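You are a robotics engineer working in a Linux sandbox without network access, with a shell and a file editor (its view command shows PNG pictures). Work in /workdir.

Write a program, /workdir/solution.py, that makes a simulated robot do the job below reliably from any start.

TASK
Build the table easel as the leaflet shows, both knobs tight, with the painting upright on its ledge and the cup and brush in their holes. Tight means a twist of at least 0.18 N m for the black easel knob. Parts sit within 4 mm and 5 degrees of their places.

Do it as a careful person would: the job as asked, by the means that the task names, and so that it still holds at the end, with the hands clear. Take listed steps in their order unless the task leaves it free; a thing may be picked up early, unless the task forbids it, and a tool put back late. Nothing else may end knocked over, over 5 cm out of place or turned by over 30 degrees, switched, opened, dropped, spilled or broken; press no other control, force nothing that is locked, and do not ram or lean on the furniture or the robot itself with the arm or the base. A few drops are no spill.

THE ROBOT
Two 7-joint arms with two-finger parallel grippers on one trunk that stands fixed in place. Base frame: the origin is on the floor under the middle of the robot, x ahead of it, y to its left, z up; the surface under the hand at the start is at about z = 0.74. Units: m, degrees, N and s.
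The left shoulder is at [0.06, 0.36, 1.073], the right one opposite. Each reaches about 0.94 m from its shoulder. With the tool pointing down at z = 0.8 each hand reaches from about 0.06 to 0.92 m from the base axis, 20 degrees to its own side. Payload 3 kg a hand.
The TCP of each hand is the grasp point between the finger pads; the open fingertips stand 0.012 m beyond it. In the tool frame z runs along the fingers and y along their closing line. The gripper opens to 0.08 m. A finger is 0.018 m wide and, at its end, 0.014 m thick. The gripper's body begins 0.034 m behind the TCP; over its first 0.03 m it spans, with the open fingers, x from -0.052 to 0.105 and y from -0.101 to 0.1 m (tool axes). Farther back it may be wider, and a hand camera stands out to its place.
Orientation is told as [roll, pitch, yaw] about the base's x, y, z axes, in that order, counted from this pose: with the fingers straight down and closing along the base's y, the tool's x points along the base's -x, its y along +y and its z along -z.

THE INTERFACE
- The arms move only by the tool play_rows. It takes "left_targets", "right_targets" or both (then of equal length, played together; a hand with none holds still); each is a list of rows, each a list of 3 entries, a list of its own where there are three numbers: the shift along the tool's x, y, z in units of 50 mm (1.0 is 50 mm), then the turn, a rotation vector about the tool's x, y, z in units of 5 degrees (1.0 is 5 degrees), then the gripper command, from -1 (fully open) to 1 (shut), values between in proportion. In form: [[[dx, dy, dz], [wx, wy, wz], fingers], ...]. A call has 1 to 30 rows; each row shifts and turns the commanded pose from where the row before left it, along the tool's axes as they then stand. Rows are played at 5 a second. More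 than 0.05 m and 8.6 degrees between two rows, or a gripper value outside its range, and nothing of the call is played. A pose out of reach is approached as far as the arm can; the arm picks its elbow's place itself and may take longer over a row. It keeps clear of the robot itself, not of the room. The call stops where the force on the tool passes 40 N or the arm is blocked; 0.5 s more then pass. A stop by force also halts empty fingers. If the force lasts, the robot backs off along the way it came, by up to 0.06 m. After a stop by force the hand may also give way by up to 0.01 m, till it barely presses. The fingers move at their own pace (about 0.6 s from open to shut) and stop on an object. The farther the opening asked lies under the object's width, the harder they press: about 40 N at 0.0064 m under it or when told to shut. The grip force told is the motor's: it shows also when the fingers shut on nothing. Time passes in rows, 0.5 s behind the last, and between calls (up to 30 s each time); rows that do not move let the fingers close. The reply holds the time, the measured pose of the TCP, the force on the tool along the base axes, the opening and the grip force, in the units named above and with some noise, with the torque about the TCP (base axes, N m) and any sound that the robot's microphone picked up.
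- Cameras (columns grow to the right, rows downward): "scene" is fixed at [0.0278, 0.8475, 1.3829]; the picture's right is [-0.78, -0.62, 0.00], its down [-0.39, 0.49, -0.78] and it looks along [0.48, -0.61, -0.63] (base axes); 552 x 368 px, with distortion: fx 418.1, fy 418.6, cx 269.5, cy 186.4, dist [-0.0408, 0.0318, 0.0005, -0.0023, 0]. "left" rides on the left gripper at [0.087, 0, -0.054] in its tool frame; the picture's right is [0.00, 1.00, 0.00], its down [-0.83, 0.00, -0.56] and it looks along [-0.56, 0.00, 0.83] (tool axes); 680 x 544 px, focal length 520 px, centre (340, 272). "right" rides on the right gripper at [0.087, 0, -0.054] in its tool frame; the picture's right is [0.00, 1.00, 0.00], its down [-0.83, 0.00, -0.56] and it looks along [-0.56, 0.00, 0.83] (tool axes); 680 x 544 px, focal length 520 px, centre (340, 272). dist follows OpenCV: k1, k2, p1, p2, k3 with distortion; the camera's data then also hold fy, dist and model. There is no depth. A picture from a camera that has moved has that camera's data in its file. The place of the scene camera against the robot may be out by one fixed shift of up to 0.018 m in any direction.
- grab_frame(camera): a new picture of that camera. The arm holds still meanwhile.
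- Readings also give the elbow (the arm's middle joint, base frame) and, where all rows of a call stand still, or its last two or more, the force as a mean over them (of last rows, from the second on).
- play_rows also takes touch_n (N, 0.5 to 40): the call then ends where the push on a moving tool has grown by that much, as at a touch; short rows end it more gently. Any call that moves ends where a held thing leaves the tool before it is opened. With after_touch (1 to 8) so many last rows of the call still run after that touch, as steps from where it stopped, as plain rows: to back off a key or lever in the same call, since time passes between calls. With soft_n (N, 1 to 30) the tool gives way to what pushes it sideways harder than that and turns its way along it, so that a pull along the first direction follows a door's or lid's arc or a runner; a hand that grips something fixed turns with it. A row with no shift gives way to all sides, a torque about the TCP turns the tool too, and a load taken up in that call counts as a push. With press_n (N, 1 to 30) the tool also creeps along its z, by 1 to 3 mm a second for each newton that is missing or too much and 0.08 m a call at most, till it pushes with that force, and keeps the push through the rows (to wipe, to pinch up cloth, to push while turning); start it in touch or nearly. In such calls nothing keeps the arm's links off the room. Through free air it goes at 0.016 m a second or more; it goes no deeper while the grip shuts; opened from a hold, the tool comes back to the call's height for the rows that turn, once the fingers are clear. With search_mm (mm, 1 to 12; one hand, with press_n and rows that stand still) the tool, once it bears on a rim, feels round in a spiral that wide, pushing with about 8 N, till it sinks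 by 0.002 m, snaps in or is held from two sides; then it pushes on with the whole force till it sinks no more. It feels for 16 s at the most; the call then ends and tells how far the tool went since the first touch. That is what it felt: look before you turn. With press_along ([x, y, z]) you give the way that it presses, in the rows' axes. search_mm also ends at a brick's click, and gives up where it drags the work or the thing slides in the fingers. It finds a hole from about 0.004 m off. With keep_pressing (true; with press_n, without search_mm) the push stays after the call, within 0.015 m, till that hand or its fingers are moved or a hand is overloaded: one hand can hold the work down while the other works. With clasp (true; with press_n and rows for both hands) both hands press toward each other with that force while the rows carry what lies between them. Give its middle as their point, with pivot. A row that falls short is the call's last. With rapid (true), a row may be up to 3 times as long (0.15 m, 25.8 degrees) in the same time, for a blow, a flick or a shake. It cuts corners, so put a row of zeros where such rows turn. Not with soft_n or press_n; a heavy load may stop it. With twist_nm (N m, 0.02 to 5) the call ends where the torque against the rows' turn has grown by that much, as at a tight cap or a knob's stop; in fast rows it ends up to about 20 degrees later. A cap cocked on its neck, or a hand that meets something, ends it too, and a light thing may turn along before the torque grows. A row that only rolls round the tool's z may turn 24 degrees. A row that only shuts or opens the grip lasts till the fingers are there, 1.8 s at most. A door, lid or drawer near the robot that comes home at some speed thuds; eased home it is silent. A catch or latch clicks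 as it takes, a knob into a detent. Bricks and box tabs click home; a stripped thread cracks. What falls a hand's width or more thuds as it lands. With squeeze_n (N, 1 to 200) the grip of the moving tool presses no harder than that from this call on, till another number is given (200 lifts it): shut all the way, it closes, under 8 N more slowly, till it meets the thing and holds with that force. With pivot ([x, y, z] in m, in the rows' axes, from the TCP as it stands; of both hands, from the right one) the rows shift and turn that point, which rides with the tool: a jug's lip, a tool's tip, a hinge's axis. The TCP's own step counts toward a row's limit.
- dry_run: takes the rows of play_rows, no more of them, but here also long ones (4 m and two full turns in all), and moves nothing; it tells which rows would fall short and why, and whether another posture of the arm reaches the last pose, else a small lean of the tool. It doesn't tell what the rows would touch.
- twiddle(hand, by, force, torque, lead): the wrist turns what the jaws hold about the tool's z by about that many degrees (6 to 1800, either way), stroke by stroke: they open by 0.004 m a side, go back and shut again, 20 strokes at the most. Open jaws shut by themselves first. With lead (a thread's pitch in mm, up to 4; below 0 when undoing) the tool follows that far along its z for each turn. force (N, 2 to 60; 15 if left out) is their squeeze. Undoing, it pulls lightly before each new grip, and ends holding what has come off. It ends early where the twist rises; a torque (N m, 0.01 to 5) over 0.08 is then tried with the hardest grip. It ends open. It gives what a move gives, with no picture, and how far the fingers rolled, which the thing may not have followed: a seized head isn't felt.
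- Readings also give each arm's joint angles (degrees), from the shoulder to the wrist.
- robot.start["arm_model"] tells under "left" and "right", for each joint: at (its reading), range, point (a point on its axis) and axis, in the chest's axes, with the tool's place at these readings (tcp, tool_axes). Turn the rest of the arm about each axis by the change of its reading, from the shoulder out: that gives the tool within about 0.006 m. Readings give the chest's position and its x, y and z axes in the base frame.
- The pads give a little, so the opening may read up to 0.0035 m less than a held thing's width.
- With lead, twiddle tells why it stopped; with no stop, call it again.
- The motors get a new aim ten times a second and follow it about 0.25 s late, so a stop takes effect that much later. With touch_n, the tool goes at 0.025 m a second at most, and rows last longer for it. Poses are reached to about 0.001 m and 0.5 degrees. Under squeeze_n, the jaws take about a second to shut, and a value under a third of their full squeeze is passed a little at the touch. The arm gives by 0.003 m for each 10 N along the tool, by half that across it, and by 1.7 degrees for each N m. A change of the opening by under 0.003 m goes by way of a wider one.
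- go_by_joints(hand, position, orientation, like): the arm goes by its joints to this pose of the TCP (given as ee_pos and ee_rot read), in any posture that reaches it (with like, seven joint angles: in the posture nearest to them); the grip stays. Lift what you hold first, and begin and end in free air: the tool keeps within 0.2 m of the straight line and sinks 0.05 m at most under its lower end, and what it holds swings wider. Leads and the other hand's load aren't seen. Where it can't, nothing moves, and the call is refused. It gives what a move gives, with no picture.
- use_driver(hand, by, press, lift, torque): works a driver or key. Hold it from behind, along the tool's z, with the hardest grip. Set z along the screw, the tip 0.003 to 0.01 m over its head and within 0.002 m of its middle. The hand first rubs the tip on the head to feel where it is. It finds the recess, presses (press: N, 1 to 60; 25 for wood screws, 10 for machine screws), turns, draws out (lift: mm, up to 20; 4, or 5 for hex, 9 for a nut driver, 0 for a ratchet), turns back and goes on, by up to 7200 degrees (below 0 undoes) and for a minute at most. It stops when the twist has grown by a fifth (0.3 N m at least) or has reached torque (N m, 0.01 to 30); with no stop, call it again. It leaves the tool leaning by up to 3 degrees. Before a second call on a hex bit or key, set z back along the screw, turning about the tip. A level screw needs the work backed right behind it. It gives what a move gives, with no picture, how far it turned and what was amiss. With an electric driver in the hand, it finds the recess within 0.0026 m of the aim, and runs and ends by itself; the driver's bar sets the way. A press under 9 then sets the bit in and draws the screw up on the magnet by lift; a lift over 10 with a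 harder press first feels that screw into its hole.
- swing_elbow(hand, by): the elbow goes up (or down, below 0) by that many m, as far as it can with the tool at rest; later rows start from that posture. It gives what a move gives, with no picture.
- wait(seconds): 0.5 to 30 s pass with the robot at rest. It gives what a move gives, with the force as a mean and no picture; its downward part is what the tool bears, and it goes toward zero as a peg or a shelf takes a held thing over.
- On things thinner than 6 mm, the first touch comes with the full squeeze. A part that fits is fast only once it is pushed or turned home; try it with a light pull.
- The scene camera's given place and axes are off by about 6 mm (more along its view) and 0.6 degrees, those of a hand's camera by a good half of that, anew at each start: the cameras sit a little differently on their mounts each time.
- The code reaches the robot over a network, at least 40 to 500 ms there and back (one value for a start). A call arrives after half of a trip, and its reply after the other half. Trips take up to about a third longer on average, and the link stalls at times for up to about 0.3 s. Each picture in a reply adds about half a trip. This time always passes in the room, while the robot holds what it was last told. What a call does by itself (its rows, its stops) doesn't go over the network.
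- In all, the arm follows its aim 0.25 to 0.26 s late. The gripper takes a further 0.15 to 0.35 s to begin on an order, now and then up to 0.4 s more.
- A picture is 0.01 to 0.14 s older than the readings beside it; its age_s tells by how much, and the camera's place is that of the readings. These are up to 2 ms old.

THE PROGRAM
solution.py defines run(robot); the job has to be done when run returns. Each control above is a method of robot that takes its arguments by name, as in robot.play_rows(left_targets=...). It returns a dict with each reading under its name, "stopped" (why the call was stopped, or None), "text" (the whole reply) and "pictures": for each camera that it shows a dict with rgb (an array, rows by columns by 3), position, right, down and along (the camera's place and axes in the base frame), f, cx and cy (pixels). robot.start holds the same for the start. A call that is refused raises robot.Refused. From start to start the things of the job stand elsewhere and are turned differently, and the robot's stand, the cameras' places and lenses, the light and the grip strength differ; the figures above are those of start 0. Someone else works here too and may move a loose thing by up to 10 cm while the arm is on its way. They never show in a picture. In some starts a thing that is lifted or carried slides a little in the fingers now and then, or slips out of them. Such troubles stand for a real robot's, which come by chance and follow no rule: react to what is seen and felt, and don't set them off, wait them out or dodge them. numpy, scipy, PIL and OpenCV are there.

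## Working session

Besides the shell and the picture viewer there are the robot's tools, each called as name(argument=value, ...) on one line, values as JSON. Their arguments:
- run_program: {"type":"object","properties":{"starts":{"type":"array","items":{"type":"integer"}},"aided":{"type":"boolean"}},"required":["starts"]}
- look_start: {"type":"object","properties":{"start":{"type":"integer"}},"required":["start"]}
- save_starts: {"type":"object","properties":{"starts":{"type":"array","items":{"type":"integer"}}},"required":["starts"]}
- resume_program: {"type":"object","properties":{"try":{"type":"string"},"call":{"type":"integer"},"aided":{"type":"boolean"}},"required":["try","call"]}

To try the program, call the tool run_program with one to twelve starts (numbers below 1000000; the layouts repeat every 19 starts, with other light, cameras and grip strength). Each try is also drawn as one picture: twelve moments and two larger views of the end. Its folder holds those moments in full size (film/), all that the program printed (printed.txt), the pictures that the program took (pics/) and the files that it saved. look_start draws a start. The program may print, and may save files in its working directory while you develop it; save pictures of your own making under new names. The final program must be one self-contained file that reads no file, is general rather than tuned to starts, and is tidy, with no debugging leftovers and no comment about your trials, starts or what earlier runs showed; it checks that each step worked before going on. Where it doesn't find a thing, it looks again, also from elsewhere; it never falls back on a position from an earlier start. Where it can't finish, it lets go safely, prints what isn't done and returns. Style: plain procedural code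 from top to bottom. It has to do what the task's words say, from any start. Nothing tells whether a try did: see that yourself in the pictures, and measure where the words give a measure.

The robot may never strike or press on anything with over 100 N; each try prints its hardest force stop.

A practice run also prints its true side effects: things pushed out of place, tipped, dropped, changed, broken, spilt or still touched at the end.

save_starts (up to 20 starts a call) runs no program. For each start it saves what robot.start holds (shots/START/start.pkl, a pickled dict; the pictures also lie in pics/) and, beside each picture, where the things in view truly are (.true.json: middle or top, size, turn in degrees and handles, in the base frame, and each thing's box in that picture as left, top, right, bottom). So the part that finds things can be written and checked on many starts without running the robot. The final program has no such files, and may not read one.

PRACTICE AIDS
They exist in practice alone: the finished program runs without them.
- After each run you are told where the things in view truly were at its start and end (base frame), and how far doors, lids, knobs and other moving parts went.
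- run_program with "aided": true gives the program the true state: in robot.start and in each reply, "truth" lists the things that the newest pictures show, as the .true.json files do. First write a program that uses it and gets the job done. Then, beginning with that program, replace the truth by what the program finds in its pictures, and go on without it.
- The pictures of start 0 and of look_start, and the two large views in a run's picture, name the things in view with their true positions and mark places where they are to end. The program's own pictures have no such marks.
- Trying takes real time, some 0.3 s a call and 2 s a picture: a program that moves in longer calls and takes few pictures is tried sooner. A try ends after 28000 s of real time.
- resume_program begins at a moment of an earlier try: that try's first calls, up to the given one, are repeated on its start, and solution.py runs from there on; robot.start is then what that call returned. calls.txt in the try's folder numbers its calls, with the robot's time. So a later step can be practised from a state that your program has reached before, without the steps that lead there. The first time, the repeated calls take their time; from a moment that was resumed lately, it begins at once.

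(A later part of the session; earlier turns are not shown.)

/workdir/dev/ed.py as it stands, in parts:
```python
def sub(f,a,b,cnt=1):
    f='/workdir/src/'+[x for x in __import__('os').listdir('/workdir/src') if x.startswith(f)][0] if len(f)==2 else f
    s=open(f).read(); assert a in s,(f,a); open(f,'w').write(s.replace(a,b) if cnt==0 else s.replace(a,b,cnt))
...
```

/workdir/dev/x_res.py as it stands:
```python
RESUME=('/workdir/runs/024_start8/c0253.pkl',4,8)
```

```bash
cd /workdir; cat src/40_motion.py src/50_find.py
```

```text
# ---------------------------------------------------------------- moving

def call(name, **arguments):
    reply = getattr(state["robot"], name)(**arguments)
    state["read"].update(reply)
    note_call(name, arguments, reply)  #DBG
    return reply


def tool(hand):
    return tool_pose(state["read"], hand)


def opening(hand):
    return state["read"][hand + "_grip_width"]


def joints(hand):
    return np.array(state["read"][hand + "_joint angles"], float)


def posed(position, spin=0.0, lean=(0, 0, 0)):
    """A tool pose: fingers down, spun about the vertical, then leaned by a rotation vector (degrees)."""
    return frame(position, turn(lean, 1) @ turn(Z, spin) @ DOWN)


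def spin_and_lean(pose):
    lean = align(-Z, pose[:3, 2])
    return yaw_of(lean.T @ -pose[:3, 0]), np.degrees(Rotation.from_matrix(lean).as_rotvec())


def line(hand, start, end, step=0.04, angle=7.0):
    """Poses from start (left out) to end; the tool spins the way round that the wrist allows."""
    (spin0, lean0), (spin1, lean1) = spin_and_lean(start), spin_and_lean(end)
    spin = wrist_roll(hand, end)[0] - wrist_roll(hand, start)[0]
    spin = wrap(spin1 - spin0) if abs(spin) > 340 else spin
    shift = end[:3, 3] - start[:3, 3]
    count = int(np.ceil(max(np.linalg.norm(shift) / step, np.hypot(abs(spin), 1.2 * np.linalg.norm(lean1 - lean0)) / angle, 1e-6)))
    return [posed(start[:3, 3] + t * shift, spin0 + t * spin, lean0 + t * (lean1 - lean0)) for t in np.arange(1, count + 1) / count]


def rows_to(hand, poses):
    rows = []
    for before, after in zip([state["aim"][hand]] + poses, poses):
        step = inverse(before) @ after
        rows.append([(step[:3, 3] / 0.05).tolist(), (np.degrees(turn_between(np.eye(4), step)) / 5).tolist(), state["grip"][hand]])
    return rows


def play(hand, poses, **options):
    """Plays a list of poses; returns why the arm stopped early, or None."""
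    for first in range(0, len(poses), 30):
        part = poses[first:first + 30]
        reply = call("play_rows", **{hand + "_targets": rows_to(hand, part)}, **options)
        if reply["stopped"]:
            state["aim"][hand] = aim_after_stop(hand, [state["aim"][hand]] + part, reply["stopped"])
            if "left the tool" in reply["stopped"] and hand in state["held"]:
                raise RuntimeError("the " + kind_of(state["held"][hand][0]) + " slipped out of the fingers")
            return reply["stopped"]
        if "out of reach" in reply["text"] and (gap(tool(hand), part[-1])[0] > 0.005 or gap(tool(hand), part[-1])[1] > 2):
            state["aim"][hand] = tool(hand)
            raise RuntimeError(f"the {hand} arm fell short")
        state["aim"][hand] = part[-1]
    return None


def aim_after_stop(hand, poses, reason):
    if "on the row's line" not in reason:
        return tool(hand)
    nearest = min(poses, key=lambda pose: gap(pose, tool(hand))[0])
    way = unit(poses[-1][:3, 3] - poses[0][:3, 3])
    return shifted(nearest, way * (way @ (tool(hand)[:3, 3] - nearest[:3, 3])))


def move(hand, end, step=0.04, angle=7.0, **options):
    return play(hand, line(hand, state["aim"][hand], end, step, angle), **options)


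def routes(hand, end):
    """Clear ways to a pose, each a list of poses: up, across and down, with a step aside at either end if need be."""
    start = state["aim"][hand]
    lowest, pinch = max(start[2, 3], end[2, 3]), min(0, room_along(hand, [start])[0] - MM)
    asides = [0.09 * turn(Z, angle)[0] + 0.01 * Z for angle in (90, -90, 0, 180, 45, -45, 135, -135)]
    narrow = []
    for first, last in [(0, 0)] + [pair for aside in asides for pair in ((aside, 0), (0, aside))]:
        feet, best = [shifted(start, first), shifted(end, last)], (0, None)
        for rise in (0, 0.03, 0.07, 0.12, 0.18, 0.25, 0.33):
            corners = [start, feet[0], *[shifted(foot, Z * max(0, lowest + rise - foot[2, 3])) for foot in feet], feet[1], end]
            legs = [(a, b) for a, b in zip(corners, corners[1:]) if max(gap(a, b)) > 1e-5] or [(start, end)]
            poses = np.array([pose for a, b in legs for pose in line(hand, a, b, 0.02, 8)])
            from_ends = np.min([np.linalg.norm(poses[:, :3, 3] - pose[:3, 3], axis=1) for pose in (start, end)], axis=0)
            room = room_along(hand, poses) - pinch * (from_ends < 0.05)
            room = (room + np.where(room > 0, 0.01 * np.clip(1 - from_ends / 0.15, 0, 1), 0)).min()
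            if room > best[0]:
                best = room, [pose for a, b in legs for pose in line(hand, a, b)]
            if room > 0.01:
                yield best[1]
                break
        else:
            narrow += [best] * (best[0] > 0)
    yield from (way for _, way in sorted(narrow, key=lambda option: -option[0]))


def in_reach(hand, poses):
    some = poses[::-len(poses) // 30][::-1]
    reply = state["robot"].dry_run(**{hand + "_targets": rows_to(hand, some)})
    note_dry(hand, reply)  #DBG
    return "fall short" not in reply["text"]


def go(hand, end, tries=3):
    """Goes to a pose by a clear way that the arm can follow; tells whether there was one."""
    for way in itertools.islice(routes(hand, end), tries):
        if in_reach(hand, way):
            stopped = play(hand, way)
            if stopped:
                raise RuntimeError(f"the {hand} hand was stopped on its way")
            return True
    return False


def travel(hand, end):
    if not go(hand, end, 17):
        checkpoint("no way", hand=hand, end=end)  #DBG
        raise RuntimeError(f"no clear way for the {hand} hand")


def park(hand):
    """Takes a hand out of the other's way, and its arm back to the posture that the plans count on."""
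    spot = parked(hand)
    if gap(spot, state["aim"][hand])[0] > 0.01:
        travel(hand, spot)
    easy = postures(hand, spot[None])[2][0]
    if np.abs(joints(hand) - easy).max() > 35:
        call("go_by_joints", hand=hand, position=spot[:3, 3].tolist(), orientation=[0.0, 0.0, 0.0], like=easy.tolist())
        state["aim"][hand] = spot


def settle(hand, goal, within, points=np.zeros((1, 3))):
    """Brings some points that ride with the tool to where a goal pose has them; a single move misses by a millimetre or two."""
    for _ in range(5):
        now, aim = tool(hand), state["aim"][hand]
        misses, twist = apply(goal, points) - apply(now, points), turn_between(now, goal)
        miss, askew = misses.mean(0), np.linalg.norm(twist) > np.radians(0.8)
        if np.linalg.norm(misses, axis=1).max() < within and not askew:
            return
        gain = 1.0 if np.linalg.norm(miss) > 3 * MM or np.linalg.norm(twist) > np.radians(1.5) else 0.6
        twist *= askew or np.linalg.norm(misses - miss, axis=1).max() > 0.7 * within
        pivot = frame(apply(aim, points).mean(0))
        move(hand, pivot @ small_move(gain * np.r_[miss, twist]) @ inverse(pivot) @ aim, 0.006, 2)


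def feel(hand, by, force, step=0.7 * MM):
    """Moves slowly until the push has grown by force; tells whether it has."""
    return nudge(hand, by, step, touch_n=force) is not None


def nudge(hand, by, step=0.02, **options):
    return move(hand, shifted(state["aim"][hand], by), step, **options)


def set_grip(hand, width, **options):
    state["grip"][hand] = float(np.clip(1 - width / 0.04, -1, 1))
    return play(hand, [state["aim"][hand]], **options)


def look(hand):
    picture = call("grab_frame", camera=hand)["pictures"][hand]
    view = blank_view(hand, given_pose(picture) @ inverse(state["bracket"][hand]), opening(hand), arm_bodies(other(hand)))
    view["rgb"] = np.asarray(picture["rgb"], np.float32)
    view["tone"] = cv2.GaussianBlur(np.sqrt(view["rgb"] + 10), (0, 0), 0.7)
    keep_view(view)  #DBG
    return view


def eye_pose(hand, target, distance, heading, tilt, roll=0.0):
    """The tool pose whose camera looks at a point, tilted from straight down toward a heading and rolled about its view."""
    bracket = state["bracket"][hand]
    rotation = turn(Z, heading) @ turn(Y, np.degrees(np.arccos(bracket[2, 2])) - tilt) @ DOWN @ turn(bracket[:3, 2], roll)
    return frame(target - rotation @ (bracket[:3, 3] + distance * bracket[:3, 2]), rotation)


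def start_up(robot):
    state.update(robot=robot, read=dict(robot.start), mount={hand: np.eye(4) for hand in HANDS}, grip={hand: -1.0 for hand in HANDS})
    state.update(poses={}, held={}, table=0.74, lens=robot.start["pictures"])
    state["aim"] = {hand: tool(hand) for hand in HANDS}
    state["bracket"] = {hand: inverse(tool(hand)) @ given_pose(robot.start["pictures"][hand]) for hand in HANDS}

    chest = frame(robot.start["chest position"], np.array(robot.start["chest axes"]).T)
    state["arm"] = {}
    for hand in HANDS:
        model = robot.start["arm_model"][hand]
        axes = Rotation.from_matrix(np.array(model["tool_axes"]).T).as_matrix()
        state["arm"][hand] = {"at": np.array(model["at"]), "range": np.array(model["range"]), "point": apply(chest, model["point"]),
                              "axis": unit(np.array(model["axis"]) @ chest[:3, :3].T), "tool": chest @ frame(model["tcp"], axes)}


# ---------------------------------------------------------------- finding things

def rest(colours, rotation=None, level=0.5, turns=2, body=None, loose=(0.5, 0.5), support=6, tries=1):
    """How a kind of thing lies about: its colours, its attitude, the share of its height at which it is matched,
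    how many ways round its outline looks the same, how many of its pieces count, and how far it may be tipped."""
    return {"colours": colours.split(), "rotation": np.eye(3) if rotation is None else rotation, "level": level,
            "turns": turns, "body": body, "loose": loose, "support": support * MM, "tries": tries}


RESTS = {
    "base": [rest("pale", level=0.9, support=0, loose=(0.05, 0.05))],
    "small_tray": [rest("grey black red", level=0.3, support=0, turns=4, body=1, loose=(0.1, 0.1))],
    "long_tray": [rest("grey black dark pale", level=0.3, support=0, turns=4, body=1, loose=(0.1, 0.1))],
    "leaflet": [rest("white pale dark black grey", level=0, support=0, body=1, tries=3)],
    "ledge": [rest("dark", level=0.4, support=9, loose=(4, 2))],
    "rail": [rest("dark", level=0.8, support=8, turns=1, loose=(12, 2))],
    "upright": [rest("pale", turn(Y, -90), level=0.9, support=12, body=4)],
    "slat": [rest("pale", level=0.7, turns=1)],
    "painting": [rest("paint white", tries=3)],
    "brace": [rest("dark", body=1)],
    "peg": [rest("red", turn(Y, 90), body=1)],
    "brush": [rest("purple", level=0.4, turns=0, loose=(1, 1))],
    "cup": [rest("teal", level=0.7, support=4, turns=0, loose=(3, 3))],
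    "knob": [rest(colour, level=0.7, support=4, turns=0, loose=(10, 10), tries=5) for colour in ("dim", "black")],
}


def to_cells(points):
    return (points[..., :2] - MAP_CORNER)[..., ::-1] / CELL


def outline_mask(points, size, offset=(0, 0)):
    mask = np.zeros(size, np.uint8)
    cv2.fillConvexPoly(mask, cv2.convexHull(np.round(16 * (points + offset)).astype(np.int32)), 1, shift=4)
    return mask


def table_top(views):
    """Which cells of the map are table."""
    green = (colour_map(views, ["table"], state["table"]) > 0.9).astype(np.uint8)
    green = cv2.morphologyEx(green, cv2.MORPH_OPEN, np.ones((7, 7), np.uint8))
    patches = cv2.findContours(green, cv2.RETR_EXTERNAL, cv2.CHAIN_APPROX_SIMPLE)[0]
    patches = [patch for patch in patches if cv2.contourArea(patch) > 1500]
    return outline_mask(cv2.boxPoints(cv2.minAreaRect(np.vstack(patches))), green.shape)


def guesses(kind, lying, views, allowed):
    """The best matches of a thing's outline with the map of its colours, as (score, pose)."""
    corners = SHAPES[kind]["corners"] @ lying["rotation"].T
    body = np.vstack([piece["corners"] for piece in SHAPES[kind]["solids"][:lying["body"]]]) @ lying["rotation"].T
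    middle = (body.min(0) + body.max(0)) / 2 * (1, 1, 0) + corners[:, 2].min() * Z
    floor = state["table"] + lying["support"]
    plan = colour_map(views, lying["colours"], floor + lying["level"] * np.ptp(corners[:, 2]))
    rows, columns = np.nonzero(allowed)
    radius = int(np.linalg.norm((body - middle)[:, :2], axis=1).max() / CELL) + 7
    yaws = [0] if lying["turns"] == 0 else np.arange(0, 180, np.clip(200 / radius, 3, 12))
    top, left = max(0, rows.min() - 10), max(0, columns.min() - 10)
    plan, scores = (plan * allowed)[top:rows.max() + 10, left:columns.max() + 10], []
    for yaw in yaws:
        inside = outline_mask(((body - middle) @ turn(Z, yaw).T)[:, 1::-1] / CELL, (2 * radius + 1,) * 2, (radius, radius))
        around = cv2.dilate(inside, cv2.getStructuringElement(cv2.MORPH_ELLIPSE, (11, 11))) - cv2.dilate(inside, np.ones((3, 3), np.uint8))
        scores.append(cv2.filter2D(plan, -1, (inside / inside.sum() - 0.8 * around / around.sum()).astype(np.float32), borderType=cv2.BORDER_CONSTANT))
    best, which = np.max(scores, axis=0), np.argmax(scores, axis=0)
    found = []
    for _ in range(lying["tries"]):
        row, column = np.unravel_index(best.argmax(), best.shape)
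        pose = frame((*MAP_CORNER + CELL * np.array([row + top, column + left]), floor), turn(Z, yaws[which[row, column]]))
        for quarter in range(max(1, lying["turns"])):
            found.append((best[row, column], pose @ frame(rotation=turn(Z, 360 * quarter / max(1, lying["turns"]))) @ frame(-middle, lying["rotation"])))
        cv2.circle(best, (int(column), int(row)), max(8, radius // 6), -1, -1)
    return found


def pivot_of(kind, pose):
    """The middle of a thing, with the axes turned about the vertical as the thing is."""
    flat = [axis for axis in pose[:3, :3].T if abs(axis[2]) < 0.75]
    extent = np.ptp(SHAPES[kind]["corners"] @ pose[:3, :3].T @ np.array(flat).T, axis=0)
    return frame(apply(pose, SHAPES[kind]["middle"]), turn(Z, yaw_of(flat[extent.argmax()])))


def refined(kind, pose, views, spread, others, search=True):
    move, quality, _ = fit([(kind, pose)], views, pivot_of(kind, pose), spread, others, search=search)
    return move @ pose, quality


def free_cells(without, trays):
    """The table's cells that no known part covers; trays count as free if asked."""
    allowed = state["top"].copy()
    for kind, pose in parts_now(without):
        if not (trays and "tray" in kind):
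            allowed[outline_mask(to_cells(apply(pose, SHAPES[kind]["corners"])), allowed.shape) > 0] = 0
    return allowed


def flower_share(pose, views):
    """How much more paint the views show on the painting's front than on its back."""
    points = apply(pose, np.array([(x, 0, z) for x in np.linspace(-45, 45, 7) for z in np.linspace(30, 140, 7)]) * MM)
    balance = 0.0
    for view in views:
        pixels, local = project(view, points)
        pixels = pixels[in_picture(view, pixels, local)].astype(int)
        facing = unit(points.mean(0) - camera_of(view)[:3, 3]) @ pose[:3, 1]
        balance += facing * colour_shares(view)["paint"][pixels[:, 1], pixels[:, 0]].sum() / len(points)
    return balance


def search(name, views, within=None):
    """Looks for a thing on the table, or within an outline; returns its pose and how well it matches."""
    kind = kind_of(name)
    others = [part for part in parts_now([name]) if "tray" not in part[0]]
    allowed = free_cells([name], RESTS[kind][0]["support"] > 0)
    if within is not None:
        allowed &= outline_mask(to_cells(within), allowed.shape)
    results = [(0.0, None)]
    for lying in RESTS[kind] if allowed.any() else []:
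        spread = spread_of([3, 3, 4 if lying["support"] else 0.5], [*lying["loose"], 2.5])
        for score, pose in guesses(kind, lying, views, allowed):
            if score > 0.1 and (kind != "painting" or flower_share(pose, views) >= 0):
                pose, quality = refined(kind, pose, views, spread, others)
                results.append((quality * score ** 0.5, pose))
                print("   ", name, round(float(score), 2), round(quality, 2), p6(pose)) if DBG.get("verbose") else 0  #DBG
    value, pose = max(results, key=lambda result: result[0])
    return pose, value
```

```bash
cd /workdir; cat src/60_plan.py src/70_see.py
```

```text
# ---------------------------------------------------------------- choosing how to hold a part

def grips(points, width, tilts, closing=Y, approach=-Z, cost=0.0):
    """Ways to hold a part: tool poses in its frame, tilted about the closing line, with the camera on either side."""
    found = []
    for point, tilt, side in itertools.product(points, tilts, (1, -1)):
        along = turn(closing, tilt) @ approach
        axes = np.column_stack([np.cross(side * closing, along), side * closing, along])
        found.append({"tool": frame_mm(*point, axes), "width": width * MM, "cost": cost})
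    return found


def both_ways(*tilts):
    return sorted({sign * tilt for tilt in tilts for sign in (1, -1)})


GRIPS = {
    "upright": [grip for closing, width in ((Y, 24), (X, 20)) for sign in (1, -1) for z, tilts in ((178, (35, 42, 50, 60)), (105, (90,)))
                for out in (0, 4, 8) for grip in grips([z * Z + sign * out * np.cross(closing, Z)], width, sign * np.array(tilts), closing, cost=out / 16)],
    "brace": grips([(0, 14, 24), (0, 20, 19), (0, 26, 17)], 10, both_ways(0, 10, 20, 27, 34, 41, 48, 55, 62), X)
    + grips([(0, 33, 17)], 10, [-24, -29, -34], X, cost=0.2) + grips([(0, 40, 16.5)], 10, [-17, -21, -25], X, cost=0.6)
    + grips([(0, 46, 16)], 10, [-11, -15], X, cost=1.5),
    "peg": [grip for tilt, x, z in ((0, 8.7, -12), (10, 9.6, -14.2), (20, 10, -16.6), (28, 9.9, -18.7), (36, 9.5, -20.8), (45, 8.9, -23.1))
            for grip in grips([(x, 0, z)], 14, [tilt], approach=-X, cost=tilt / 60)],
    "ledge": grips([(0, -43, 26.5)], 6, [0], cost=1.5) + grips([(x, -12.5, 18) for x in both_ways(0, 6, 12, 18)], 67, both_ways(0, 15, 25, 32)),
    "slat": grips([(x, 0, z) for x in both_ways(0, 5, 10, 15) for z in (33, 39)], 6, both_ways(0, 12, 20, 26, 32))
    + [grip for sign in (1, -1) for grip in grips([(sign * x, 0, 36) for x in (50, 57, 64, 71)], 6, sign * np.array([13, 20, 28, 36]), cost=1.0)],
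    "rail": grips([(x, 0, 15) for x in both_ways(0, 20)], 28, both_ways(0, 15)) + grips([(0, 0, 18)], 28, [0], cost=1.0),
    "knob": grips([(0, 0, 15)], 27, [0]) + grips([(0, 0, 18)], 27, [0], cost=0.7) + grips([(0, 0, 17)], 27, both_ways(20, 35, 50), cost=1.0),
    "painting": grips([(0, 0, 136)], 4, both_ways(0, 15, 30)),
    "brush": grips([(0, 0, 124)], 8, both_ways(0, 12)) + grips([(0, 0, 100)], 8, both_ways(45, 55), cost=0.5),
    "cup": grips([(0, 0, z) for z in (27, 32)], 40, both_ways(0, 10, 20, 30, 40)),
}
SPINS = {"slat": 2, "rail": 2, "peg": 48, "knob": 24, "brush": 24, "cup": 24}


def usable_grips(kind):
    """The grips at which the part itself leaves the palm free."""
    skin = SHAPES[kind]["skin"]
    return [grip for grip in GRIPS[kind] if min(depth_in(piece, apply(inverse(grip["tool"]), skin)).min() for piece in PALM) > 3 * MM]


def tilt_cost(poses):
    tilt = np.degrees(np.arccos(np.clip(-poses[..., 2, 2], -1, 1)))
    return np.where(tilt < 80, (tilt / 50) ** 2, np.inf)


def room_cost(room):
    return np.where(room > 0.5 * MM, 3 * (1 - np.minimum(room, 0.012) / 0.012) ** 2, np.inf)


def stations(kind, pose, choices, bodies, out, gapes, length=0.04, drop=0.0):
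    """For each hand and grip, the cheapest way to hold a part that is at a pose and to leave along out.

    Gives rows of (cost, tool pose, opening, height above the pose at which the hand has to stop).
    """
    count = SPINS.get(kind, 1)
    spins = np.array([pose @ frame(rotation=turn(Z, 360 * k / count)) for k in range(count)])
    levels = np.r_[np.arange(0, drop + MM, 0.006), np.arange(drop + 0.02, length + 0.021, 0.03)]
    stops = np.count_nonzero(levels < drop + MM)
    best = {hand: [(np.inf, None, 0, 0)] * len(choices) for hand in HANDS}
    owners, tools, costs = [], [], []
    for index, grip in enumerate(choices):
        poses = spins @ grip["tool"]
        poses = poses[np.isfinite(tilt_cost(poses))]
        if len(poses):
            path = np.repeat(poses[:, None], len(levels), 1)
            path[..., :3, 3] += levels[:, None] * out
            flat = path.reshape(-1, 4, 4)
            widths = [min(grip["width"] + gape, 0.08) for gape in gapes]
            palm = room_cost(palm_room(flat, bodies))
            cost = np.array([palm + room_cost(4 * finger_room(flat, width, bodies, 0.003)) + 0.4 * k for k, width in enumerate(widths)])
            cost = np.maximum.accumulate(cost.reshape(len(widths), len(poses), -1)[..., ::-1], axis=2)[..., ::-1][..., :stops]
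            cost = cost + tilt_cost(poses)[:, None] + 60 * levels[:stops] + (levels[:stops] > 0)
            for k in np.nonzero(np.isfinite(cost.min((0, 2))))[0]:
                gape, stop = np.unravel_index(cost[:, k].argmin(), cost[:, k].shape)
                owners.append((index, poses[k], widths[gape], levels[stop]))
                tools.append(path[k, [stop, -1]])
                costs.append(cost[gape, k, stop])
    for hand in HANDS if owners else ():
        total = costs + room_cost(arm_room(hand, np.vstack(tools), bodies, spine_parked(other(hand))).reshape(-1, 2).min(1))
        for cost, (index, *how) in zip(total, owners):
            if cost < best[hand][index][0]:
                best[hand][index] = (cost, *how)
    return best


def levelled(pose):
    """A part's attitude with its most nearly vertical axis set straight."""
    axis = pose[:3, np.abs(pose[2, :3]).argmax()]
    return align(axis * np.sign(axis[2]), Z) @ pose[:3, :3]


def ground_heights(name):
    """A map of the heights on which a part could rest; endless where it may not."""
    heights = np.where(state["top"] > 0, state["table"], np.inf)
    base = state["poses"]["base"]
    for kind, pose in parts_now([name]):
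        for piece in SHAPES[kind]["solids"]:
            corners = apply(pose, piece["corners"])
            covered = outline_mask(to_cells(corners), heights.shape) > 0
            heights[covered] = np.maximum(heights[covered], corners[:, 2].max() if kind == "base" or "tray" in kind else np.inf)
    for x, y, radius in HOLES:
        heights[outline_mask(to_cells(apply(base, np.column_stack([circle(radius, 12) + (x, y), np.zeros(12)]) * MM)), heights.shape) > 0] -= 0.01
    return heights


def resting_spots(name):
    """Poses in which a part can be set down for a new grip: on the base, on a tray or on the table."""
    model, attitude = SHAPES[kind_of(name)], levelled(state["poses"][name])
    foot = frame(-attitude @ model["middle"] * (1, 1, 0) - (model["corners"] @ attitude[2]).min() * Z, attitude)
    axes = pivot_of(kind_of(name), foot)[:3, :3]
    skin = apply(foot, model["skin"]) @ axes
    sole = skin[skin[:, 2] < 0.5 * MM]
    half = np.maximum(np.abs(sole[:, :2]).max(0), 3 * MM)
    span = [np.linspace(-reach, reach, int(reach / 0.002) + 2) for reach in np.abs(skin[:, :2]).max(0) + 0.008]
    patch = np.array(list(itertools.product(*span, [0])))
    quarters = [(patch[:, :2] * signs > 0.4 * half).all(1) & (np.abs(patch[:, :2]) <= half + 2 * MM).all(1)
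                for signs in itertools.product((-1, 1), repeat=2)]
    grid = np.array([(x, y, 0) for x in np.arange(0.32, 0.78, 0.02) for y in np.arange(-0.35, 0.65, 0.02)])
    heights, bodies = ground_heights(name), bodies_of(parts_now([name]))
    yaws = [0] if SPINS.get(kind_of(name), 1) > 2 and abs(attitude[2, 2]) > 0.9 else range(0, 360, 30)
    levels = []
    for yaw in yaws:
        cells = np.round(to_cells(grid[:, None] + patch @ (turn(Z, yaw) @ axes).T)).astype(int)
        under = heights[cells[..., 1], cells[..., 0]]
        touching = under >= under.max(1, keepdims=True) - 0.5 * MM
        steady = np.all([touching[:, quarter].any(1) for quarter in quarters], axis=0) if half[0] > 0.09 else touching.all(1)
        levels.append(np.where(steady, under.max(1), np.inf))
    levels = np.array(levels).T
    merit = distances(bodies, grid + (state["table"] + 0.13) * Z, 0.12) + 0.04 * np.isfinite(levels).mean(1)
    merit -= 0.2 * np.linalg.norm(grid[:, :2] - (0.45, state["poses"]["base"][1, 3] - 0.05), axis=1)
    chosen, spots = [], []
    for index in np.argsort(-merit):
        if len(spots) < 60 and np.isfinite(levels[index]).any() and all(np.linalg.norm(grid[index] - grid[k]) > 0.07 for k in chosen):
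            chosen.append(index)
            spots += [frame(grid[index] + level * Z, turn(Z, yaw)) @ foot for yaw, level in zip(yaws, levels[index]) if np.isfinite(level)]
    return spots


def plan(names, goal):
    """Chooses which of the parts to take, with which hand and grip, and whether to set it down once on the way."""
    kind, place = kind_of(goal), PLACES[goal]
    choices, base = usable_grips(kind), state["poses"]["base"]
    extra = np.array([grip["cost"] for grip in choices])
    scores = lambda found: {hand: np.array([row[0] for row in found[hand]]) + extra for hand in HANDS}
    everything = bodies_of(parts_now())
    ends = stations(kind, base @ place["pose"], choices, everything, -base[:3, :3] @ place["way"], [0.012, 0.007], place["entry"] + 0.02 * (kind == "ledge"), place["drop"])
    end_costs = scores(ends)
    if kind == "knob":
        for hand in HANDS:
            end_costs[hand][[grip["tool"][2, 2] > -0.99 for grip in choices]] = np.inf
    options, starts = [], {}
    DBG["ends"], DBG["starts"], DBG["choices"] = ends, starts, choices  #DBG
    for name in names:
        starts[name] = stations(kind, state["poses"][name], choices, bodies_of(parts_now([name])), Z, [0.024, 0.012])
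        for hand in HANDS:
            total = scores(starts[name])[hand] + end_costs[hand] - extra
            index = total.argmin()
            options.append((total[index], name, hand, choices[index], starts[name][hand][index], ends[hand][index], None))
    if min(option[0] for option in options) > RELAY_COST + 1 and kind not in ("peg", "brush", "painting"):
        for name in names:
            start_costs = scores(starts[name])
            standing = tilt_cost(frame(rotation=levelled(state["poses"][name])) @ np.array([grip["tool"] for grip in choices]))
            shortlist = sorted({index for costs in (start_costs, end_costs) for hand in HANDS
                                for index in np.argsort(costs[hand] + standing)[:6] if np.isfinite(costs[hand][index])})
            for spot in resting_spots(name) if shortlist else []:
                middle = stations(kind, spot, [choices[index] for index in shortlist], bodies_of(parts_now([name])), Z, [0.024])
                there = {hand: np.array([row[0] for row in middle[hand]]) for hand in HANDS}
                onward = min((there[hand] + end_costs[hand][shortlist]).min() for hand in HANDS)
                for hand in HANDS:
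                    total = start_costs[hand][shortlist] + there[hand]
                    k = total.argmin()
                    options.append((RELAY_COST + total[k] + onward, name, hand, choices[shortlist[k]], starts[name][hand][shortlist[k]], middle[hand][k], spot))
    return min(options, key=lambda option: option[0])


RELAY_COST = 2.0


# ---------------------------------------------------------------- measuring close up

def easel_names():
    return [name for name in state["poses"] if name == "base" or name in PLACES]


def parts_named(names):
    return [(kind_of(name), state["poses"][name]) for name in names]


def information(view, parts, others, pivot):
    """How sharply a view would tell the six small moves of some parts about a pivot."""
    points, tangents = visible_edges(view, parts, others)
    _, _, gain, weight = edge_courses(view, points, tangents)
    rates = twist_rates(points, gain, pivot)
    return rates.T @ (rates * weight[:, None]) * min(1.0, 100 / max(weight.sum(), 1)) ** 0.5 / 4


def viewpoints(hand, target, ranges, tilts):
    """Clear tool poses from which a hand's camera looks at a point, as (cost, pose), one for each place of the camera."""
    places = list(itertools.product(ranges, range(0, 360, 24), tilts))
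    poses = np.array([eye_pose(hand, target, *place, roll) for place in places for roll in (0, 50, -50, 110, -110, 180)])
    fixed, skin = bodies_of(parts_now()), np.vstack([PALM_SKIN[::4], finger_points(opening(hand))[::5]])
    room = np.min([distances(fixed, carried(poses, skin), 0.04).min(1) - 0.01, arm_room(hand, poses, fixed, spine_now(other(hand)), 0.03),
                   distances(arm_bodies(other(hand)), carried(poses, skin), 0.08, False).min(1) - 0.05], axis=0)
    cost = np.where(room > 0.012, tilt_cost(poses) + 30 * (0.03 - room), np.inf).reshape(len(places), -1)
    return [(row.min(), poses[6 * k + row.argmin()]) for k, row in enumerate(cost) if np.isfinite(row.min())]


def survey_point(hand, spots, told_by, known, rates, enough, most):
    """Takes pictures from the most telling of the spots, until the doubt about what rates measure is small enough."""
    mate = arm_bodies(other(hand))
    spots = [(cost, spot, told_by(blank_view(hand, spot, opening(hand), mate))) for cost, spot in spots]
    doubt = lambda told: np.sqrt(np.einsum("ij,jk,ik->i", rates, np.linalg.inv(told), rates).max())
    views, fewest = [], max(0, len(spots) - 12)
    while len(spots) > fewest and len(views) < most and (not views or doubt(known) > enough):
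        effort = [1 + 0.12 * cost + 0.4 * gap(spot, tool(hand))[0] + gap(spot, tool(hand))[1] / 800 for cost, spot, _ in spots]
        volume = [np.linalg.det(known + told) ** -0.1 * doubt(known + told) ** 0.5 for _, _, told in spots]
        _, spot, told = spots.pop(np.argmin(np.multiply(effort, volume)))
        if go(hand, spot):
            views.append(look(hand))
            known = known + told
            print("    view", views[-1]["id"], len(spots), "doubt %.2f" % (doubt(known) / MM))  #DBG
    if not views:
        raise RuntimeError(f"the {hand} hand finds no place to look from")
    return views


def corner_rates(corners, pivot, way):
    """How points move across a way with the six small moves about a pivot; along the way counts for less."""
    return np.vstack([twist_rates(corners, np.tile(axis * (1 - 0.6 * abs(axis @ way)), (len(corners), 1)), pivot) for axis in align(Z, -way).T])


def look_at(hand, name):
    """Takes close pictures of a lying part and refines its pose; tells how well it matched."""
    kind, pose = kind_of(name), state["poses"][name]
    pivot, others, spread = pivot_of(kind, pose), parts_now([name]), spread_of([3, 3, 2], 3)
    size = np.ptp(SHAPES[kind]["corners"], axis=0).max()
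    spots = viewpoints(hand, pivot[:3, 3], (0.2 + 0.4 * size, 0.38), (20, 40))
    views = survey_point(hand, spots, lambda view: information(view, [(kind, pose)], others, pivot), np.diag(spread ** -2),
                         corner_rates(apply(pose, SHAPES[kind]["corners"]), pivot, -Z), 0.0, 2)
    state["poses"][name], quality = refined(kind, pose, views, spread, others)
    print("    look_at", name, "%.2f" % quality, p6(inverse(pivot) @ state["poses"][name] @ inverse(pose) @ pivot))  #DBG
    note_fit(views)  #DBG
    return quality


def lead_points(kind, pose, way):
    """The corners of a part that go in first."""
    corners = apply(pose, SHAPES[kind]["corners"])
    return corners[corners @ way > (corners @ way).max() - 3 * MM]


def easel_views(hand, name, pose, way, enough):
    """Pictures that show a part against the easel; each camera's place is set right by the easel."""
    part, easel, rest = [(kind_of(name), pose)], parts_named(set(easel_names()) - {name}), parts_now(easel_names() + [name])
    lead = lead_points(*part[0], way)
    pivot = frame(lead.mean(0))

    def told_by(view):
        of_part = information(view, part, easel + rest, pivot)
        of_easel = information(view, easel, part + rest, pivot) + np.diag(spread_of(1.5, 0.4) ** -2)
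        return of_part - of_part @ np.linalg.solve(of_part + of_easel, of_part)

    spots = viewpoints(hand, pivot[:3, 3], (0.24, 0.32, 0.43), (30, 48, 62, 74))
    views = survey_point(hand, spots, told_by, np.diag(spread_of(3, 2) ** -2), corner_rates(lead, pivot, way), enough, 3)
    anchor(views, pivot, name)
    return views


def anchor(views, pivot, name):
    """Follows the easel if it has been shifted, then sets each view's camera right by it."""
    names = [known for known in easel_names() if known != name]
    rest, middle = parts_now(names), frame(apply(state["poses"]["base"], SHAPES["base"]["middle"]))
    move, quality, _ = fit(parts_named(names), views, middle, spread_of([3, 3, 0.01], [0.01, 0.01, 1.5]), rest)
    state["poses"].update({known: move @ state["poses"][known] for known in names})
    for view in views:
        slip, share, _ = fit(parts_named(names), [view], pivot, spread_of(1.5, 0.4), rest)
        view["given"] = inverse(slip) @ view["given"]
        print("    anchor", view["id"], "%.2f %.2f" % (quality, share), p6(inverse(middle) @ move @ middle)[[0, 1, 5]], p6(inverse(pivot) @ slip @ pivot))  #DBG
    return quality


def refit(name, views, spread):
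    """Refines the pose of a part of the easel; tells how well it matched."""
    pose = state["poses"][name]
    move, quality, _ = fit([(kind_of(name), pose)], views, pose, spread, parts_now([name]))
    state["poses"][name] = move @ pose
    print("    refit", name, "%.2f" % quality, p6(inverse(state["poses"]["base"] @ PLACES[name]["pose"]) @ move @ pose))  #DBG
    return quality


def measure_load(hand, goal):
    """Measures with the other hand's camera how the part sits in this one, and how its guides stand."""
    name, grip = state["held"][hand]
    pose, way = tool(hand) @ grip, state["poses"]["base"][:3, :3] @ PLACES[goal]["way"]
    views = easel_views(other(hand), name, pose, way, 0.3 * MM)
    for guide in PLACES[goal]["on"]:
        refit(guide, views, spread_of([0.5, 0.5, 0.3], [0.5, 0.5, 1.5]))
    move, quality, doubt = fit([(kind_of(name), pose)], views, tool(hand), spread_of([3, 1.5, 3], [1, 3, 1.5]), parts_now([name]))
    state["held"][hand] = name, inverse(tool(hand)) @ move @ pose
    print("    load", name, "%.2f" % quality, p6(inverse(tool(hand)) @ move @ tool(hand)), np.r_[doubt[:3] / MM, np.degrees(doubt[3:])])  #DBG
    note_fit(views)  #DBG
    return quality
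```

```bash
cd /workdir; cat src/80_work.py src/90_run.py; cat dev/dbg.py dev/x_a.py dev/x_r.py dev/r.sh dev/build.py dev/ed.py dev/env.py
```

```text
# ---------------------------------------------------------------- handling the parts

def pick(hand, name, grip, station):
    """Grips a part and lifts it; where the fingertips have to go near to the ground, they feel for it first."""
    _, at, width, _ = station
    set_grip(hand, width)
    travel(hand, shifted(at, 0.04 * Z))
    settle(hand, shifted(at, 0.04 * Z), MM)
    if nudge(hand, -0.034 * Z, 0.004, touch_n=5):
        nudge(hand, 0.05 * Z, 0.008)
        raise RuntimeError("the fingers met something above the " + kind_of(name))
    depths = np.arange(0, 6, 0.25) * MM
    blocked = finger_room(np.array([shifted(at, -depth * Z) for depth in depths]), width, bodies_of(parts_now([name]))) < 0
    spare = depths[blocked.argmax()]
    if feel(hand, (at[2, 3] - tool(hand)[2, 3] - blocked.any() * (spare + 3 * MM)) * Z, 3):
        at = shifted(at, np.clip(tool(hand)[2, 3] + max(spare, MM) - at[2, 3], -3 * MM, 3 * MM) * Z)
    settle(hand, at, 0.8 * MM)
    set_grip(hand, 0)
    print("    pick", name, "width %.1f" % (opening(hand) / MM), p6(inverse(at) @ tool(hand)), "dz %.1f" % ((at - station[1])[2, 3] / MM), spare / MM)  #DBG
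    if not -3.5 * MM < opening(hand) - grip["width"] < 1.5 * MM:
        set_grip(hand, width)
        nudge(hand, 0.05 * Z, 0.008)
        raise RuntimeError("the fingers missed the " + kind_of(name))
    held = inverse(tool(hand)) @ shifted(state["poses"].pop(name), (at - station[1])[:3, 3])
    state["held"][hand] = name, shifted(held, -Y * (held @ grip["tool"])[1, 3])
    nudge(hand, 0.04 * Z, 0.008)


def release(hand, name, width, out):
    """Lets go of the part, which is known by this name from now on, and draws back."""
    state["poses"][name] = tool(hand) @ state["held"].pop(hand)[1]
    set_grip(hand, width)
    nudge(hand, out, 0.01)


def put_down(hand, spot, station):
    name, grip = state["held"][hand]
    at = spot @ inverse(grip)
    travel(hand, shifted(at, 0.02 * Z))
    settle(hand, shifted(at, 0.02 * Z), MM)
    nudge(hand, -0.014 * Z, 0.004, touch_n=3) or feel(hand, -0.012 * Z, 2, 0.6 * MM)
    print("    put_down", name, p6(inverse(at) @ tool(hand)))  #DBG
    release(hand, name, station[2], 0.05 * Z)


def nearest_spin(name, pose, now):
    """Of the poses that are the same for a symmetric part, the one nearest to another."""
    count = SPINS.get(kind_of(name), 1)
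    angle = yaw_of(pose[:3, :3].T @ now[:3, 0])
    return pose @ frame(rotation=turn(Z, angle if count > 2 else 180 * round(angle / 180) * (count - 1)))


def gate_of(goal):
    """The pose at which a part enters its place, as the uprights that guide it stand, and the way in."""
    place, base = PLACES[goal], state["poses"]["base"]
    gate = shifted(place["pose"], -place["way"] * place["entry"])
    moves = [state["poses"][guide] @ inverse(PLACES[guide]["pose"]) for guide in place["on"]] or [base]
    if len(moves) == 1:
        return moves[0] @ gate, moves[0][:3, :3] @ place["way"]
    ends = [apply(move, gate[:3, 3] + side * 85 * MM * X) for move, side in zip(moves, (-1, 1))]
    return frame(np.mean(ends, axis=0), turn(Z, yaw_of(ends[1] - ends[0]))), -Z


def load_pose(hand):
    return tool(hand) @ state["held"][hand][1]


def hold_at(hand, pose, way, within=0.45 * MM):
    """Brings the part in a hand to a pose close by, minding most the end that goes in first."""
    name, grip = state["held"][hand]
    lead = apply(inverse(tool(hand)), lead_points(kind_of(name), load_pose(hand), way))
    settle(hand, nearest_spin(name, pose, load_pose(hand)) @ inverse(grip), within, lead)


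def bring(hand, goal, station):
    """Carries the part to just before its place and measures how it sits in the hand."""
    grip, (gate, way) = state["held"][hand][1], gate_of(goal)
    gate = nearest_spin(goal, gate, station[1] @ grip) @ inverse(grip)
    travel(hand, shifted(gate, state["poses"]["base"][:3, :3] @ PLACES[goal]["hover"]))
    measure_load(hand, goal)
    park(other(hand))


HOPS = np.array([(0, 0), (0, 0), (0.7, 0), (-0.7, 0), (0, 0.7), (0, -0.7)]) * MM


def depth_of(hand, goal):
    gate, way = gate_of(goal)
    return (load_pose(hand)[:3, 3] - gate[:3, 3]) @ way


def enter(hand, goal):
    """Feels the part into its place, with small hops where it lands on the rim; tells whether it went in."""
    gate, way = gate_of(goal)
    across = state["poses"]["base"][:3, :3] @ align(-Z, PLACES[goal]["way"])[:, :2]
    for hop in HOPS:
        hold_at(hand, shifted(gate, across @ hop - way * 2 * MM), way)
        feel(hand, way * 7 * MM, 2.5)
        status("hop %s" % (hop / MM), hand)  #DBG
        if depth_of(hand, goal) > 2.5 * MM:
            return True
        nudge(hand, -way * 2.5 * MM, 2 * MM)
    return False


def slide_home(hand, goal, short):
    """Slides the entered part on, to its place or to short of it; returns how far it still has to go."""
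    gate, way = gate_of(goal)
    left = lambda: PLACES[goal]["entry"] - (load_pose(hand)[:3, 3] - gate[:3, 3]) @ way
    if left() > short + 5 * MM:
        nudge(hand, way * (left() - short - 4 * MM), 2.5 * MM, touch_n=5)
        status("slide", hand)  #DBG
    feel(hand, way * (left() - short + 3 * MM * (short == 0)), 4)
    status("home", hand)  #DBG
    return left()


def fit_part(hand, goal, station):
    for _ in range(3):
        bring(hand, goal, station)
        if enter(hand, goal):
            break
    else:
        raise RuntimeError("the " + kind_of(goal) + " does not go in")
    slide_home(hand, goal, station[3])
    way = gate_of(goal)[1]
    release(hand, goal, station[2], -way * (PLACES[goal]["entry"] - station[3] + 0.03))
    state["poses"][goal] = shifted(state["poses"][goal], way * station[3])
    views = easel_views(hand, goal, state["poses"][goal], way, 0.8 * MM)
    refit(goal, views, spread_of(1.5, 1.5))
    note_fit(views)  #DBG
    true_state(goal)  #DBG


# ---------------------------------------------------------------- the job

KIT = ["base", "small_tray", "long_tray", "leaflet", "ledge", "rail", "upright 1", "upright 2", "slat 1", "slat 2", "slat 3",
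       "painting", "brace 1", "brace 2", "peg 1", "peg 2", "brush", "cup", "knob 1", "knob 2"]
SURVEY = {"left": [(0.42, 0.20), (0.70, 0.22), (0.68, 0.55), (0.42, 0.58)], "right": [(0.42, -0.05), (0.70, -0.05), (0.70, -0.36), (0.42, -0.38)]}


def calibrate(views):
    """Fits the cameras' mounts, and the base, to pictures of the base."""
    for _ in range(2):
        base = state["poses"]["base"]
        base = state["poses"]["base"] = frame((*base[:2, 3], state["table"]), turn(Z, yaw_of(base[:3, 0])))
        move, _, _ = fit([("base", base)], views, pivot_of("base", base), spread_of([3, 3, 0.01], [0.01, 0.01, 1]),
                         parts_now(["base"]), calibrate=True, search=False)
        state["poses"]["base"] = move @ base
    print("    mounts", *[p6(state["mount"][hand]) for hand in HANDS], p6(state["poses"]["base"]))  #DBG


def survey():
    views = []
    for hand in HANDS:
        nudge(hand, Z * (1.2 - tool(hand)[2, 3]), 0.045)
    move("right", posed((0.42, -0.45, 1.2)))
    for hand, side in zip(HANDS, (1, -1)):
        for x, y in SURVEY[hand]:
            move(hand, eye_pose(hand, np.array([x, y, state["table"]]), 0.58, yaw_of((x - 0.06, y - side * 0.36)) - side * 160, 0))
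            views.append(look(hand))
    state["top"] = table_top(views)
    for name in KIT:
        boxed = kind_of(name) in ("slat", "painting", "brace", "peg", "brush")
        pose, value = search(name, views, apply(state["poses"]["small_tray"], SHAPES["small_tray"]["corners"]) if boxed else None)
        state["poses"][name] = pose
        print("   ", name, "%.2f" % value, p6(pose)) if value < 0.5 else 0  #DBG
        if name == "base":
            calibrate(views)
    for hand in HANDS[::-1]:
        park(other(hand))
        spots = viewpoints(hand, apply(state["poses"]["base"], SHAPES["base"]["middle"]), (0.3,), (15, 45))
        seen = [view["tool"] for view in views if view["hand"] == hand]
        while spots and len(seen) < 8:
            _, spot = spots.pop(np.argmax([min(gap(spot, pose)[1] for pose in seen) - 25 * cost for cost, spot in spots]))
            if go(hand, spot):
                seen.append(spot)
                views.append(look(hand))
    calibrate(views)
    for name in KIT[1:]:
        kind = kind_of(name)
        state["poses"][name], _ = refined(kind, state["poses"][name], views, spread_of(2, [*RESTS[kind][0]["loose"], 1.5]), parts_now([name]))
    print(*["%s %s" % (name, p6(pose)) for name, pose in state["poses"].items()], sep="\n", file=open("survey.txt", "w"))  #DBG


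def fetch(goal):
    """Takes up a part for a place, in a grip that suits the place; returns the hand and its station there."""
    kind = kind_of(goal)
    for _ in range(3):
        _, name, hand, *_ = plan([name for name in state["poses"] if kind_of(name) == kind and name not in PLACES], goal)
        park(other(hand))
        look_at(hand, name)
        cost, name, hand, grip, start, end, spot = plan([name], goal)
        print("  plan %.1f" % cost, name, hand, p6(grip["tool"]), "relay" if spot is not None else "", "drop %.0f" % (end[3] / MM))  #DBG
        park(other(hand))
        pick(hand, name, grip, start)
        if spot is None:
            return hand, end
        put_down(hand, spot, end)
        checkpoint("relay " + goal)  #DBG
import pickle
import warnings; warnings.simplefilter("ignore")
np.set_printoptions(precision=2,suppress=True,linewidth=200)
def load(f):
    r=pickle.load(open(f,'rb')); h=[k for k in r['pictures'] if k!='scene'][0]
    return view_from(r['pictures'][h],h,r.get('opening',0.08))
def use_start(i):
    import types
    d=pickle.load(open('/workdir/shots/%d/start.pkl'%(i%19),'rb'))
    start_up(types.SimpleNamespace(start=d))
    return d
def draw(view,parts,others=(),z=2,crop=False,pad=25,size=None,fingers=False):
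    im=view['rgb'][...,::-1].astype(np.uint8)
    px=project(view,visible_edges(view,parts,others)[0])[0] if parts else np.zeros((0,2))
    x0=y0=0
    if crop and len(px):
        c=(px.min(0)+px.max(0))/2; s=int((px.max(0)-px.min(0)).max()+2*pad); s=min(s,680)
        x0,y0=int(c[0]-s/2),int(c[1]-s/2)
        im=cv2.warpAffine(im,np.float32([[1,0,-x0],[0,1,-y0]]),(s,s)); z=(size or 480)/s
    im=cv2.resize(im,None,fx=z,fy=z,interpolation=cv2.INTER_CUBIC)
    for p in px: cv2.circle(im,tuple(int(round(v*16)) for v in ((p-(x0,y0)+0.5)*z-0.5)),14,(255,255,0),-1,cv2.LINE_AA,4)
    if fingers:
        for pose,pieces,g in view['screens'][:2]+view['screens'][4:]:
            for pc in pieces:
                for a,b in pc['edges']:
                    q=(project(view,apply(pose,[a,b]))[0]-(x0,y0)+0.5)*z
                    cv2.line(im,tuple(q[0].astype(int).tolist()),tuple(q[1].astype(int).tolist()),(255,0,255),1)
    if crop: im=cv2.resize(im,(size or 480,size or 480))
    return np.ascontiguousarray(im[::-1,::-1])
def sheet(ims,cols,out):
    ims=list(ims)
    while len(ims)%cols: ims.append(ims[0]*0)
    cv2.imwrite(out,np.vstack([np.hstack(ims[i:i+cols]) for i in range(0,len(ims),cols)]))
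def p6(T):
    return np.r_[T[:3,3]*1000,Rotation.from_matrix(T[:3,:3]).as_euler('xyz',degrees=True)]
DBG={'n':0,'v':0}
def note_call(name,arguments,reply):
    DBG['n']+=1
    r=state['read']
    with open('log.txt','a') as f:
        a={k:(len(v) if k.endswith('targets') else v) for k,v in arguments.items()}
        f.write('%d %s %s -> %s\n'%(DBG['n'],name,a,reply.get('stopped')))
        for h in HANDS:
            if h+'_targets' in arguments or arguments.get('hand')==h:
                f.write('    %s %s F%s T%s w%.1f g%.0f q%s\n'%(h,np.array(r[h+'_ee_pos'])*1000,r[h+'_ee_rot'],r[h+'_wrist_force'],r[h+'_wrist_torque'],r[h+'_grip_width']*1000,r[h+'_gripper_force'],r[h+'_joint angles']) if 0 else '    %s %s %s F%s T%s w%.1f g%.0f q%s\n'%(h,np.array(r[h+'_ee_pos'])*1000,r[h+'_ee_rot'],r[h+'_wrist_force'],r[h+'_wrist_torque'],r[h+'_grip_width']*1000,r[h+'_gripper_force'],r[h+'_joint angles']))
    with open('texts.txt','a') as f: f.write('## %d\n%s\n'%(DBG['n'],reply.get('text')))
def keep_view(view):
    DBG['v']+=1; view['id']=DBG['v']
    d={k:v for k,v in view.items() if k not in('rgb','tone')}; d['rgb']=view['rgb'].astype(np.uint8); d['bracket']=state['bracket']; d['mount']=dict(state['mount']); d['call']=DBG['n']
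    d['poses']=dict(state['poses']); d['held']=dict(state['held']); d['read']={k:v for k,v in state['read'].items() if k not in ('pictures','text','arm_model','truth')}
    pickle.dump(d,open('v%03d.pkl'%DBG['v'],'wb'))
def loadv(f,mount=False):
    d=pickle.load(open(f,'rb')); d['rgb']=d['rgb'].astype(np.float32); d['tone']=cv2.GaussianBlur(np.sqrt(d['rgb']+10),(0,0),0.7); state['bracket']=d['bracket']
    if mount: state['mount']=dict(d['mount'])
    d.setdefault('size',(680,544)); d.setdefault('screens',[(d['tool']@p,FINGER,1.5*MM) for p in finger_poses(d['opening'])])
    return d
def truth_of(i):
    import json
    th={}
    for c in ['scene','left','right']:
        for t in json.load(open(f'/workdir/shots/{i%19}/pics/000_{c}.true.json'))['things']: th[(t['name'],tuple(t['centre']))]=t
    names={'easel base':'base','easel upright':'upright','easel brace':'brace','red ledge peg':'peg','easel ledge':'ledge','easel slat':'slat','easel top rail':'rail','flower painting':'painting','teal dipper':'cup','purple brush':'brush','black easel knob':'knob'}
    return [(names[t['name']],np.array(t['centre']),t['yaw'],t['tilt']) for t in th.values()]
def note_fit(views):
    for v in views:
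        im=draw(v,parts_now(),z=1.5); cv2.imwrite('f%03d.jpg'%v['id'],im)
        pickle.dump({'given':v['given'],'poses':dict(state['poses']),'held':dict(state['held']),'parts':parts_now()},open('f%03d.pkl'%v['id'],'wb'))
def checkpoint(label,**extra):
    d={k:v for k,v in state.items() if k not in('robot',)}; d['read']={k:v for k,v in d['read'].items() if k!='pictures'}
    pickle.dump((d,DBG['n'],DBG['v'],extra),open('c%04d.pkl'%DBG['n'],'wb')); import time
    print('== call %d %s t=%.0f cpu=%.0f'%(DBG['n'],label,state['read']['clock'],time.process_time()))
def restore(robot,f):
    d,DBG['n'],DBG['v'],extra=pickle.load(open(f,'rb')); state.update(d); state['robot']=robot
    return extra
def status(tag,hand):
    r=state['read']; rel=inverse(state['poses']['base'])
    print('   ',tag,'tool',p6(rel@tool(hand)),'load',p6(rel@tool(hand)@state['held'][hand][1]) if hand in state['held'] else '','F',rel[:3,:3]@r[hand+'_wrist_force'],'T',rel[:3,:3]@r[hand+'_wrist_torque'],'w%.1f'%(opening(hand)/MM),(r.get('stopped') or '')[-100:][:30],[l for l in r['text'].split('\n') if 'sound' in l or 'hear' in l or 'search' in l])
TN={'easel base':'base','easel upright':'upright','easel brace':'brace','red ledge peg':'peg','easel ledge':'ledge','easel slat':'slat','easel top rail':'rail','flower painting':'painting','teal dipper':'cup','purple brush':'brush','black easel knob':'knob'}
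def true_state(goal):
    tr=state['read'].get('truth')
    if not tr: return
    tr=tr['things'] if isinstance(tr,dict) else tr
    b=[t for t in tr if t['name']=='easel base']
    B=frame(np.array(b[0]['centre'])-0.013*Z,turn(Z,b[0]['yaw'])) if b else state['poses']['base']
    want=apply(PLACES[goal]['pose'],SHAPES[kind_of(goal)]['middle'])
    c=[(np.linalg.norm(apply(inverse(B),t['centre'])-want),k) for k,t in enumerate(tr) if TN.get(t['name'])==kind_of(goal)]
    if c: t=tr[min(c)[1]]; print('    TRUE',goal,(apply(inverse(B),t['centre'])-want)*1000,'yaw',wrap(t['yaw']-yaw_of(B[:3,0])),'tilt',t['tilt'],'base err',p6(inverse(B)@state['poses']['base'])[[0,1,5]])
def note_dry(hand,reply):
    DBG['n']+=1
    with open('log.txt','a') as f: f.write('%d dry %s %s\n'%(DBG['n'],hand,reply['text']))
    if 'short' in reply['text']: print('    DRY',DBG['n'],reply['text'][:170])
def steps(goals):
    for goal in goals:
        for attempt in range(3):
            try:
                hand,station=fetch(goal); fit_part(hand,goal,station); checkpoint('done '+goal); break
            except RuntimeError as e:
                print('TROUBLE',e,DBG['n'])
                if 'slipped' not in str(e): return
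                hand=list(state['held'])[0]; near=load_pose(hand)[:3,3]*(1,1,0)+Z*0.75; name,_=state['held'].pop(hand)
                set_grip(hand,0.08); nudge(hand,Z*0.1); vs=[]
                for c,spot in sorted(viewpoints(hand,near,(0.5,),(20,)),key=lambda s:s[0])[:9:3]:
                    travel(hand,spot); vs.append(look(hand))
                state['poses'][name],val=search(name,vs); print('refound',val,p6(state['poses'][name]))
                if val<0.4: return
def run(robot):
    start_up(robot)
    survey(); checkpoint('survey')
    steps(list(PLACES)[:6])
def run(robot):
    restore(robot,RESUME[0])
    steps(list(PLACES)[RESUME[1]:RESUME[2]])
#!/bin/bash
# r.sh RUN CALL first last
cd /workdir; printf "RESUME=('/workdir/runs/%s/c%04d.pkl',%s,%s)\n" $1 $2 $3 $4 > dev/x_res.py; python3 dev/build.py dev/x_a.py dev/x_res.py ${5:-dev/x_r.py}
import sys,glob,re
def text(extra=None,final=False):
    s=''.join(open(f).read() for f in sorted(glob.glob('/workdir/src/*.py')))
    if final: s=''.join(l for l in s.splitlines(True) if '#DBG' not in l)
    if extra: s+='\n\n'+''.join(open(e).read()+'\n' for e in extra)
    return s
if __name__=='__main__':
    a=sys.argv[1:]
    if a==['final']: open('/workdir/solution.py','w').write(text(final=True))
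    else: open('/workdir/solution.py','w').write(text(['/workdir/dev/dbg.py']+a))
def sub(f,a,b,cnt=1):
    f='/workdir/src/'+[x for x in __import__('os').listdir('/workdir/src') if x.startswith(f)][0] if len(f)==2 else f
    s=open(f).read(); assert a in s,(f,a); open(f,'w').write(s.replace(a,b) if cnt==0 else s.replace(a,b,cnt))
def redef(f,name,new):
    """replace top-level def `name` by new text"""
    import re
    f='/workdir/src/'+[x for x in __import__('os').listdir('/workdir/src') if x.startswith(f)][0]
    s=open(f).read(); a=s.index('\ndef %s('%name)+1
    m=re.search(r'\n\n\n|\n*\Z',s[a:]); b=a+m.start()
    open(f,'w').write(s[:a]+new.strip('\n')+s[b:] if new.strip() else s[:a]+s[b:].lstrip('\n'))
import sys,re,glob,time; sys.path.insert(0,'/workdir/dev')
import build
exec(compile(build.text(['/workdir/dev/dbg.py']),'/workdir/dev/all_dump.py','exec'))
open('/workdir/dev/all_dump.py','w').write(build.text(['/workdir/dev/dbg.py']))
```

```bash
cd /workdir/dev; export OMP_NUM_THREADS=1 OPENBLAS_NUM_THREADS=1; python3 - <<'E'
from ed import *
sub('40',"            narrow += [best] * (best[0] > 0)\n","            if best[0] > 0:\n                narrow.append(best)\n")
E
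cd ..; dev/r.sh 024_start8 253 4 8; ls start0; ls start0/pics
```

```text
pics
000_left.json
000_left.png
000_right.json
000_right.png
000_scene.json
000_scene.png
```

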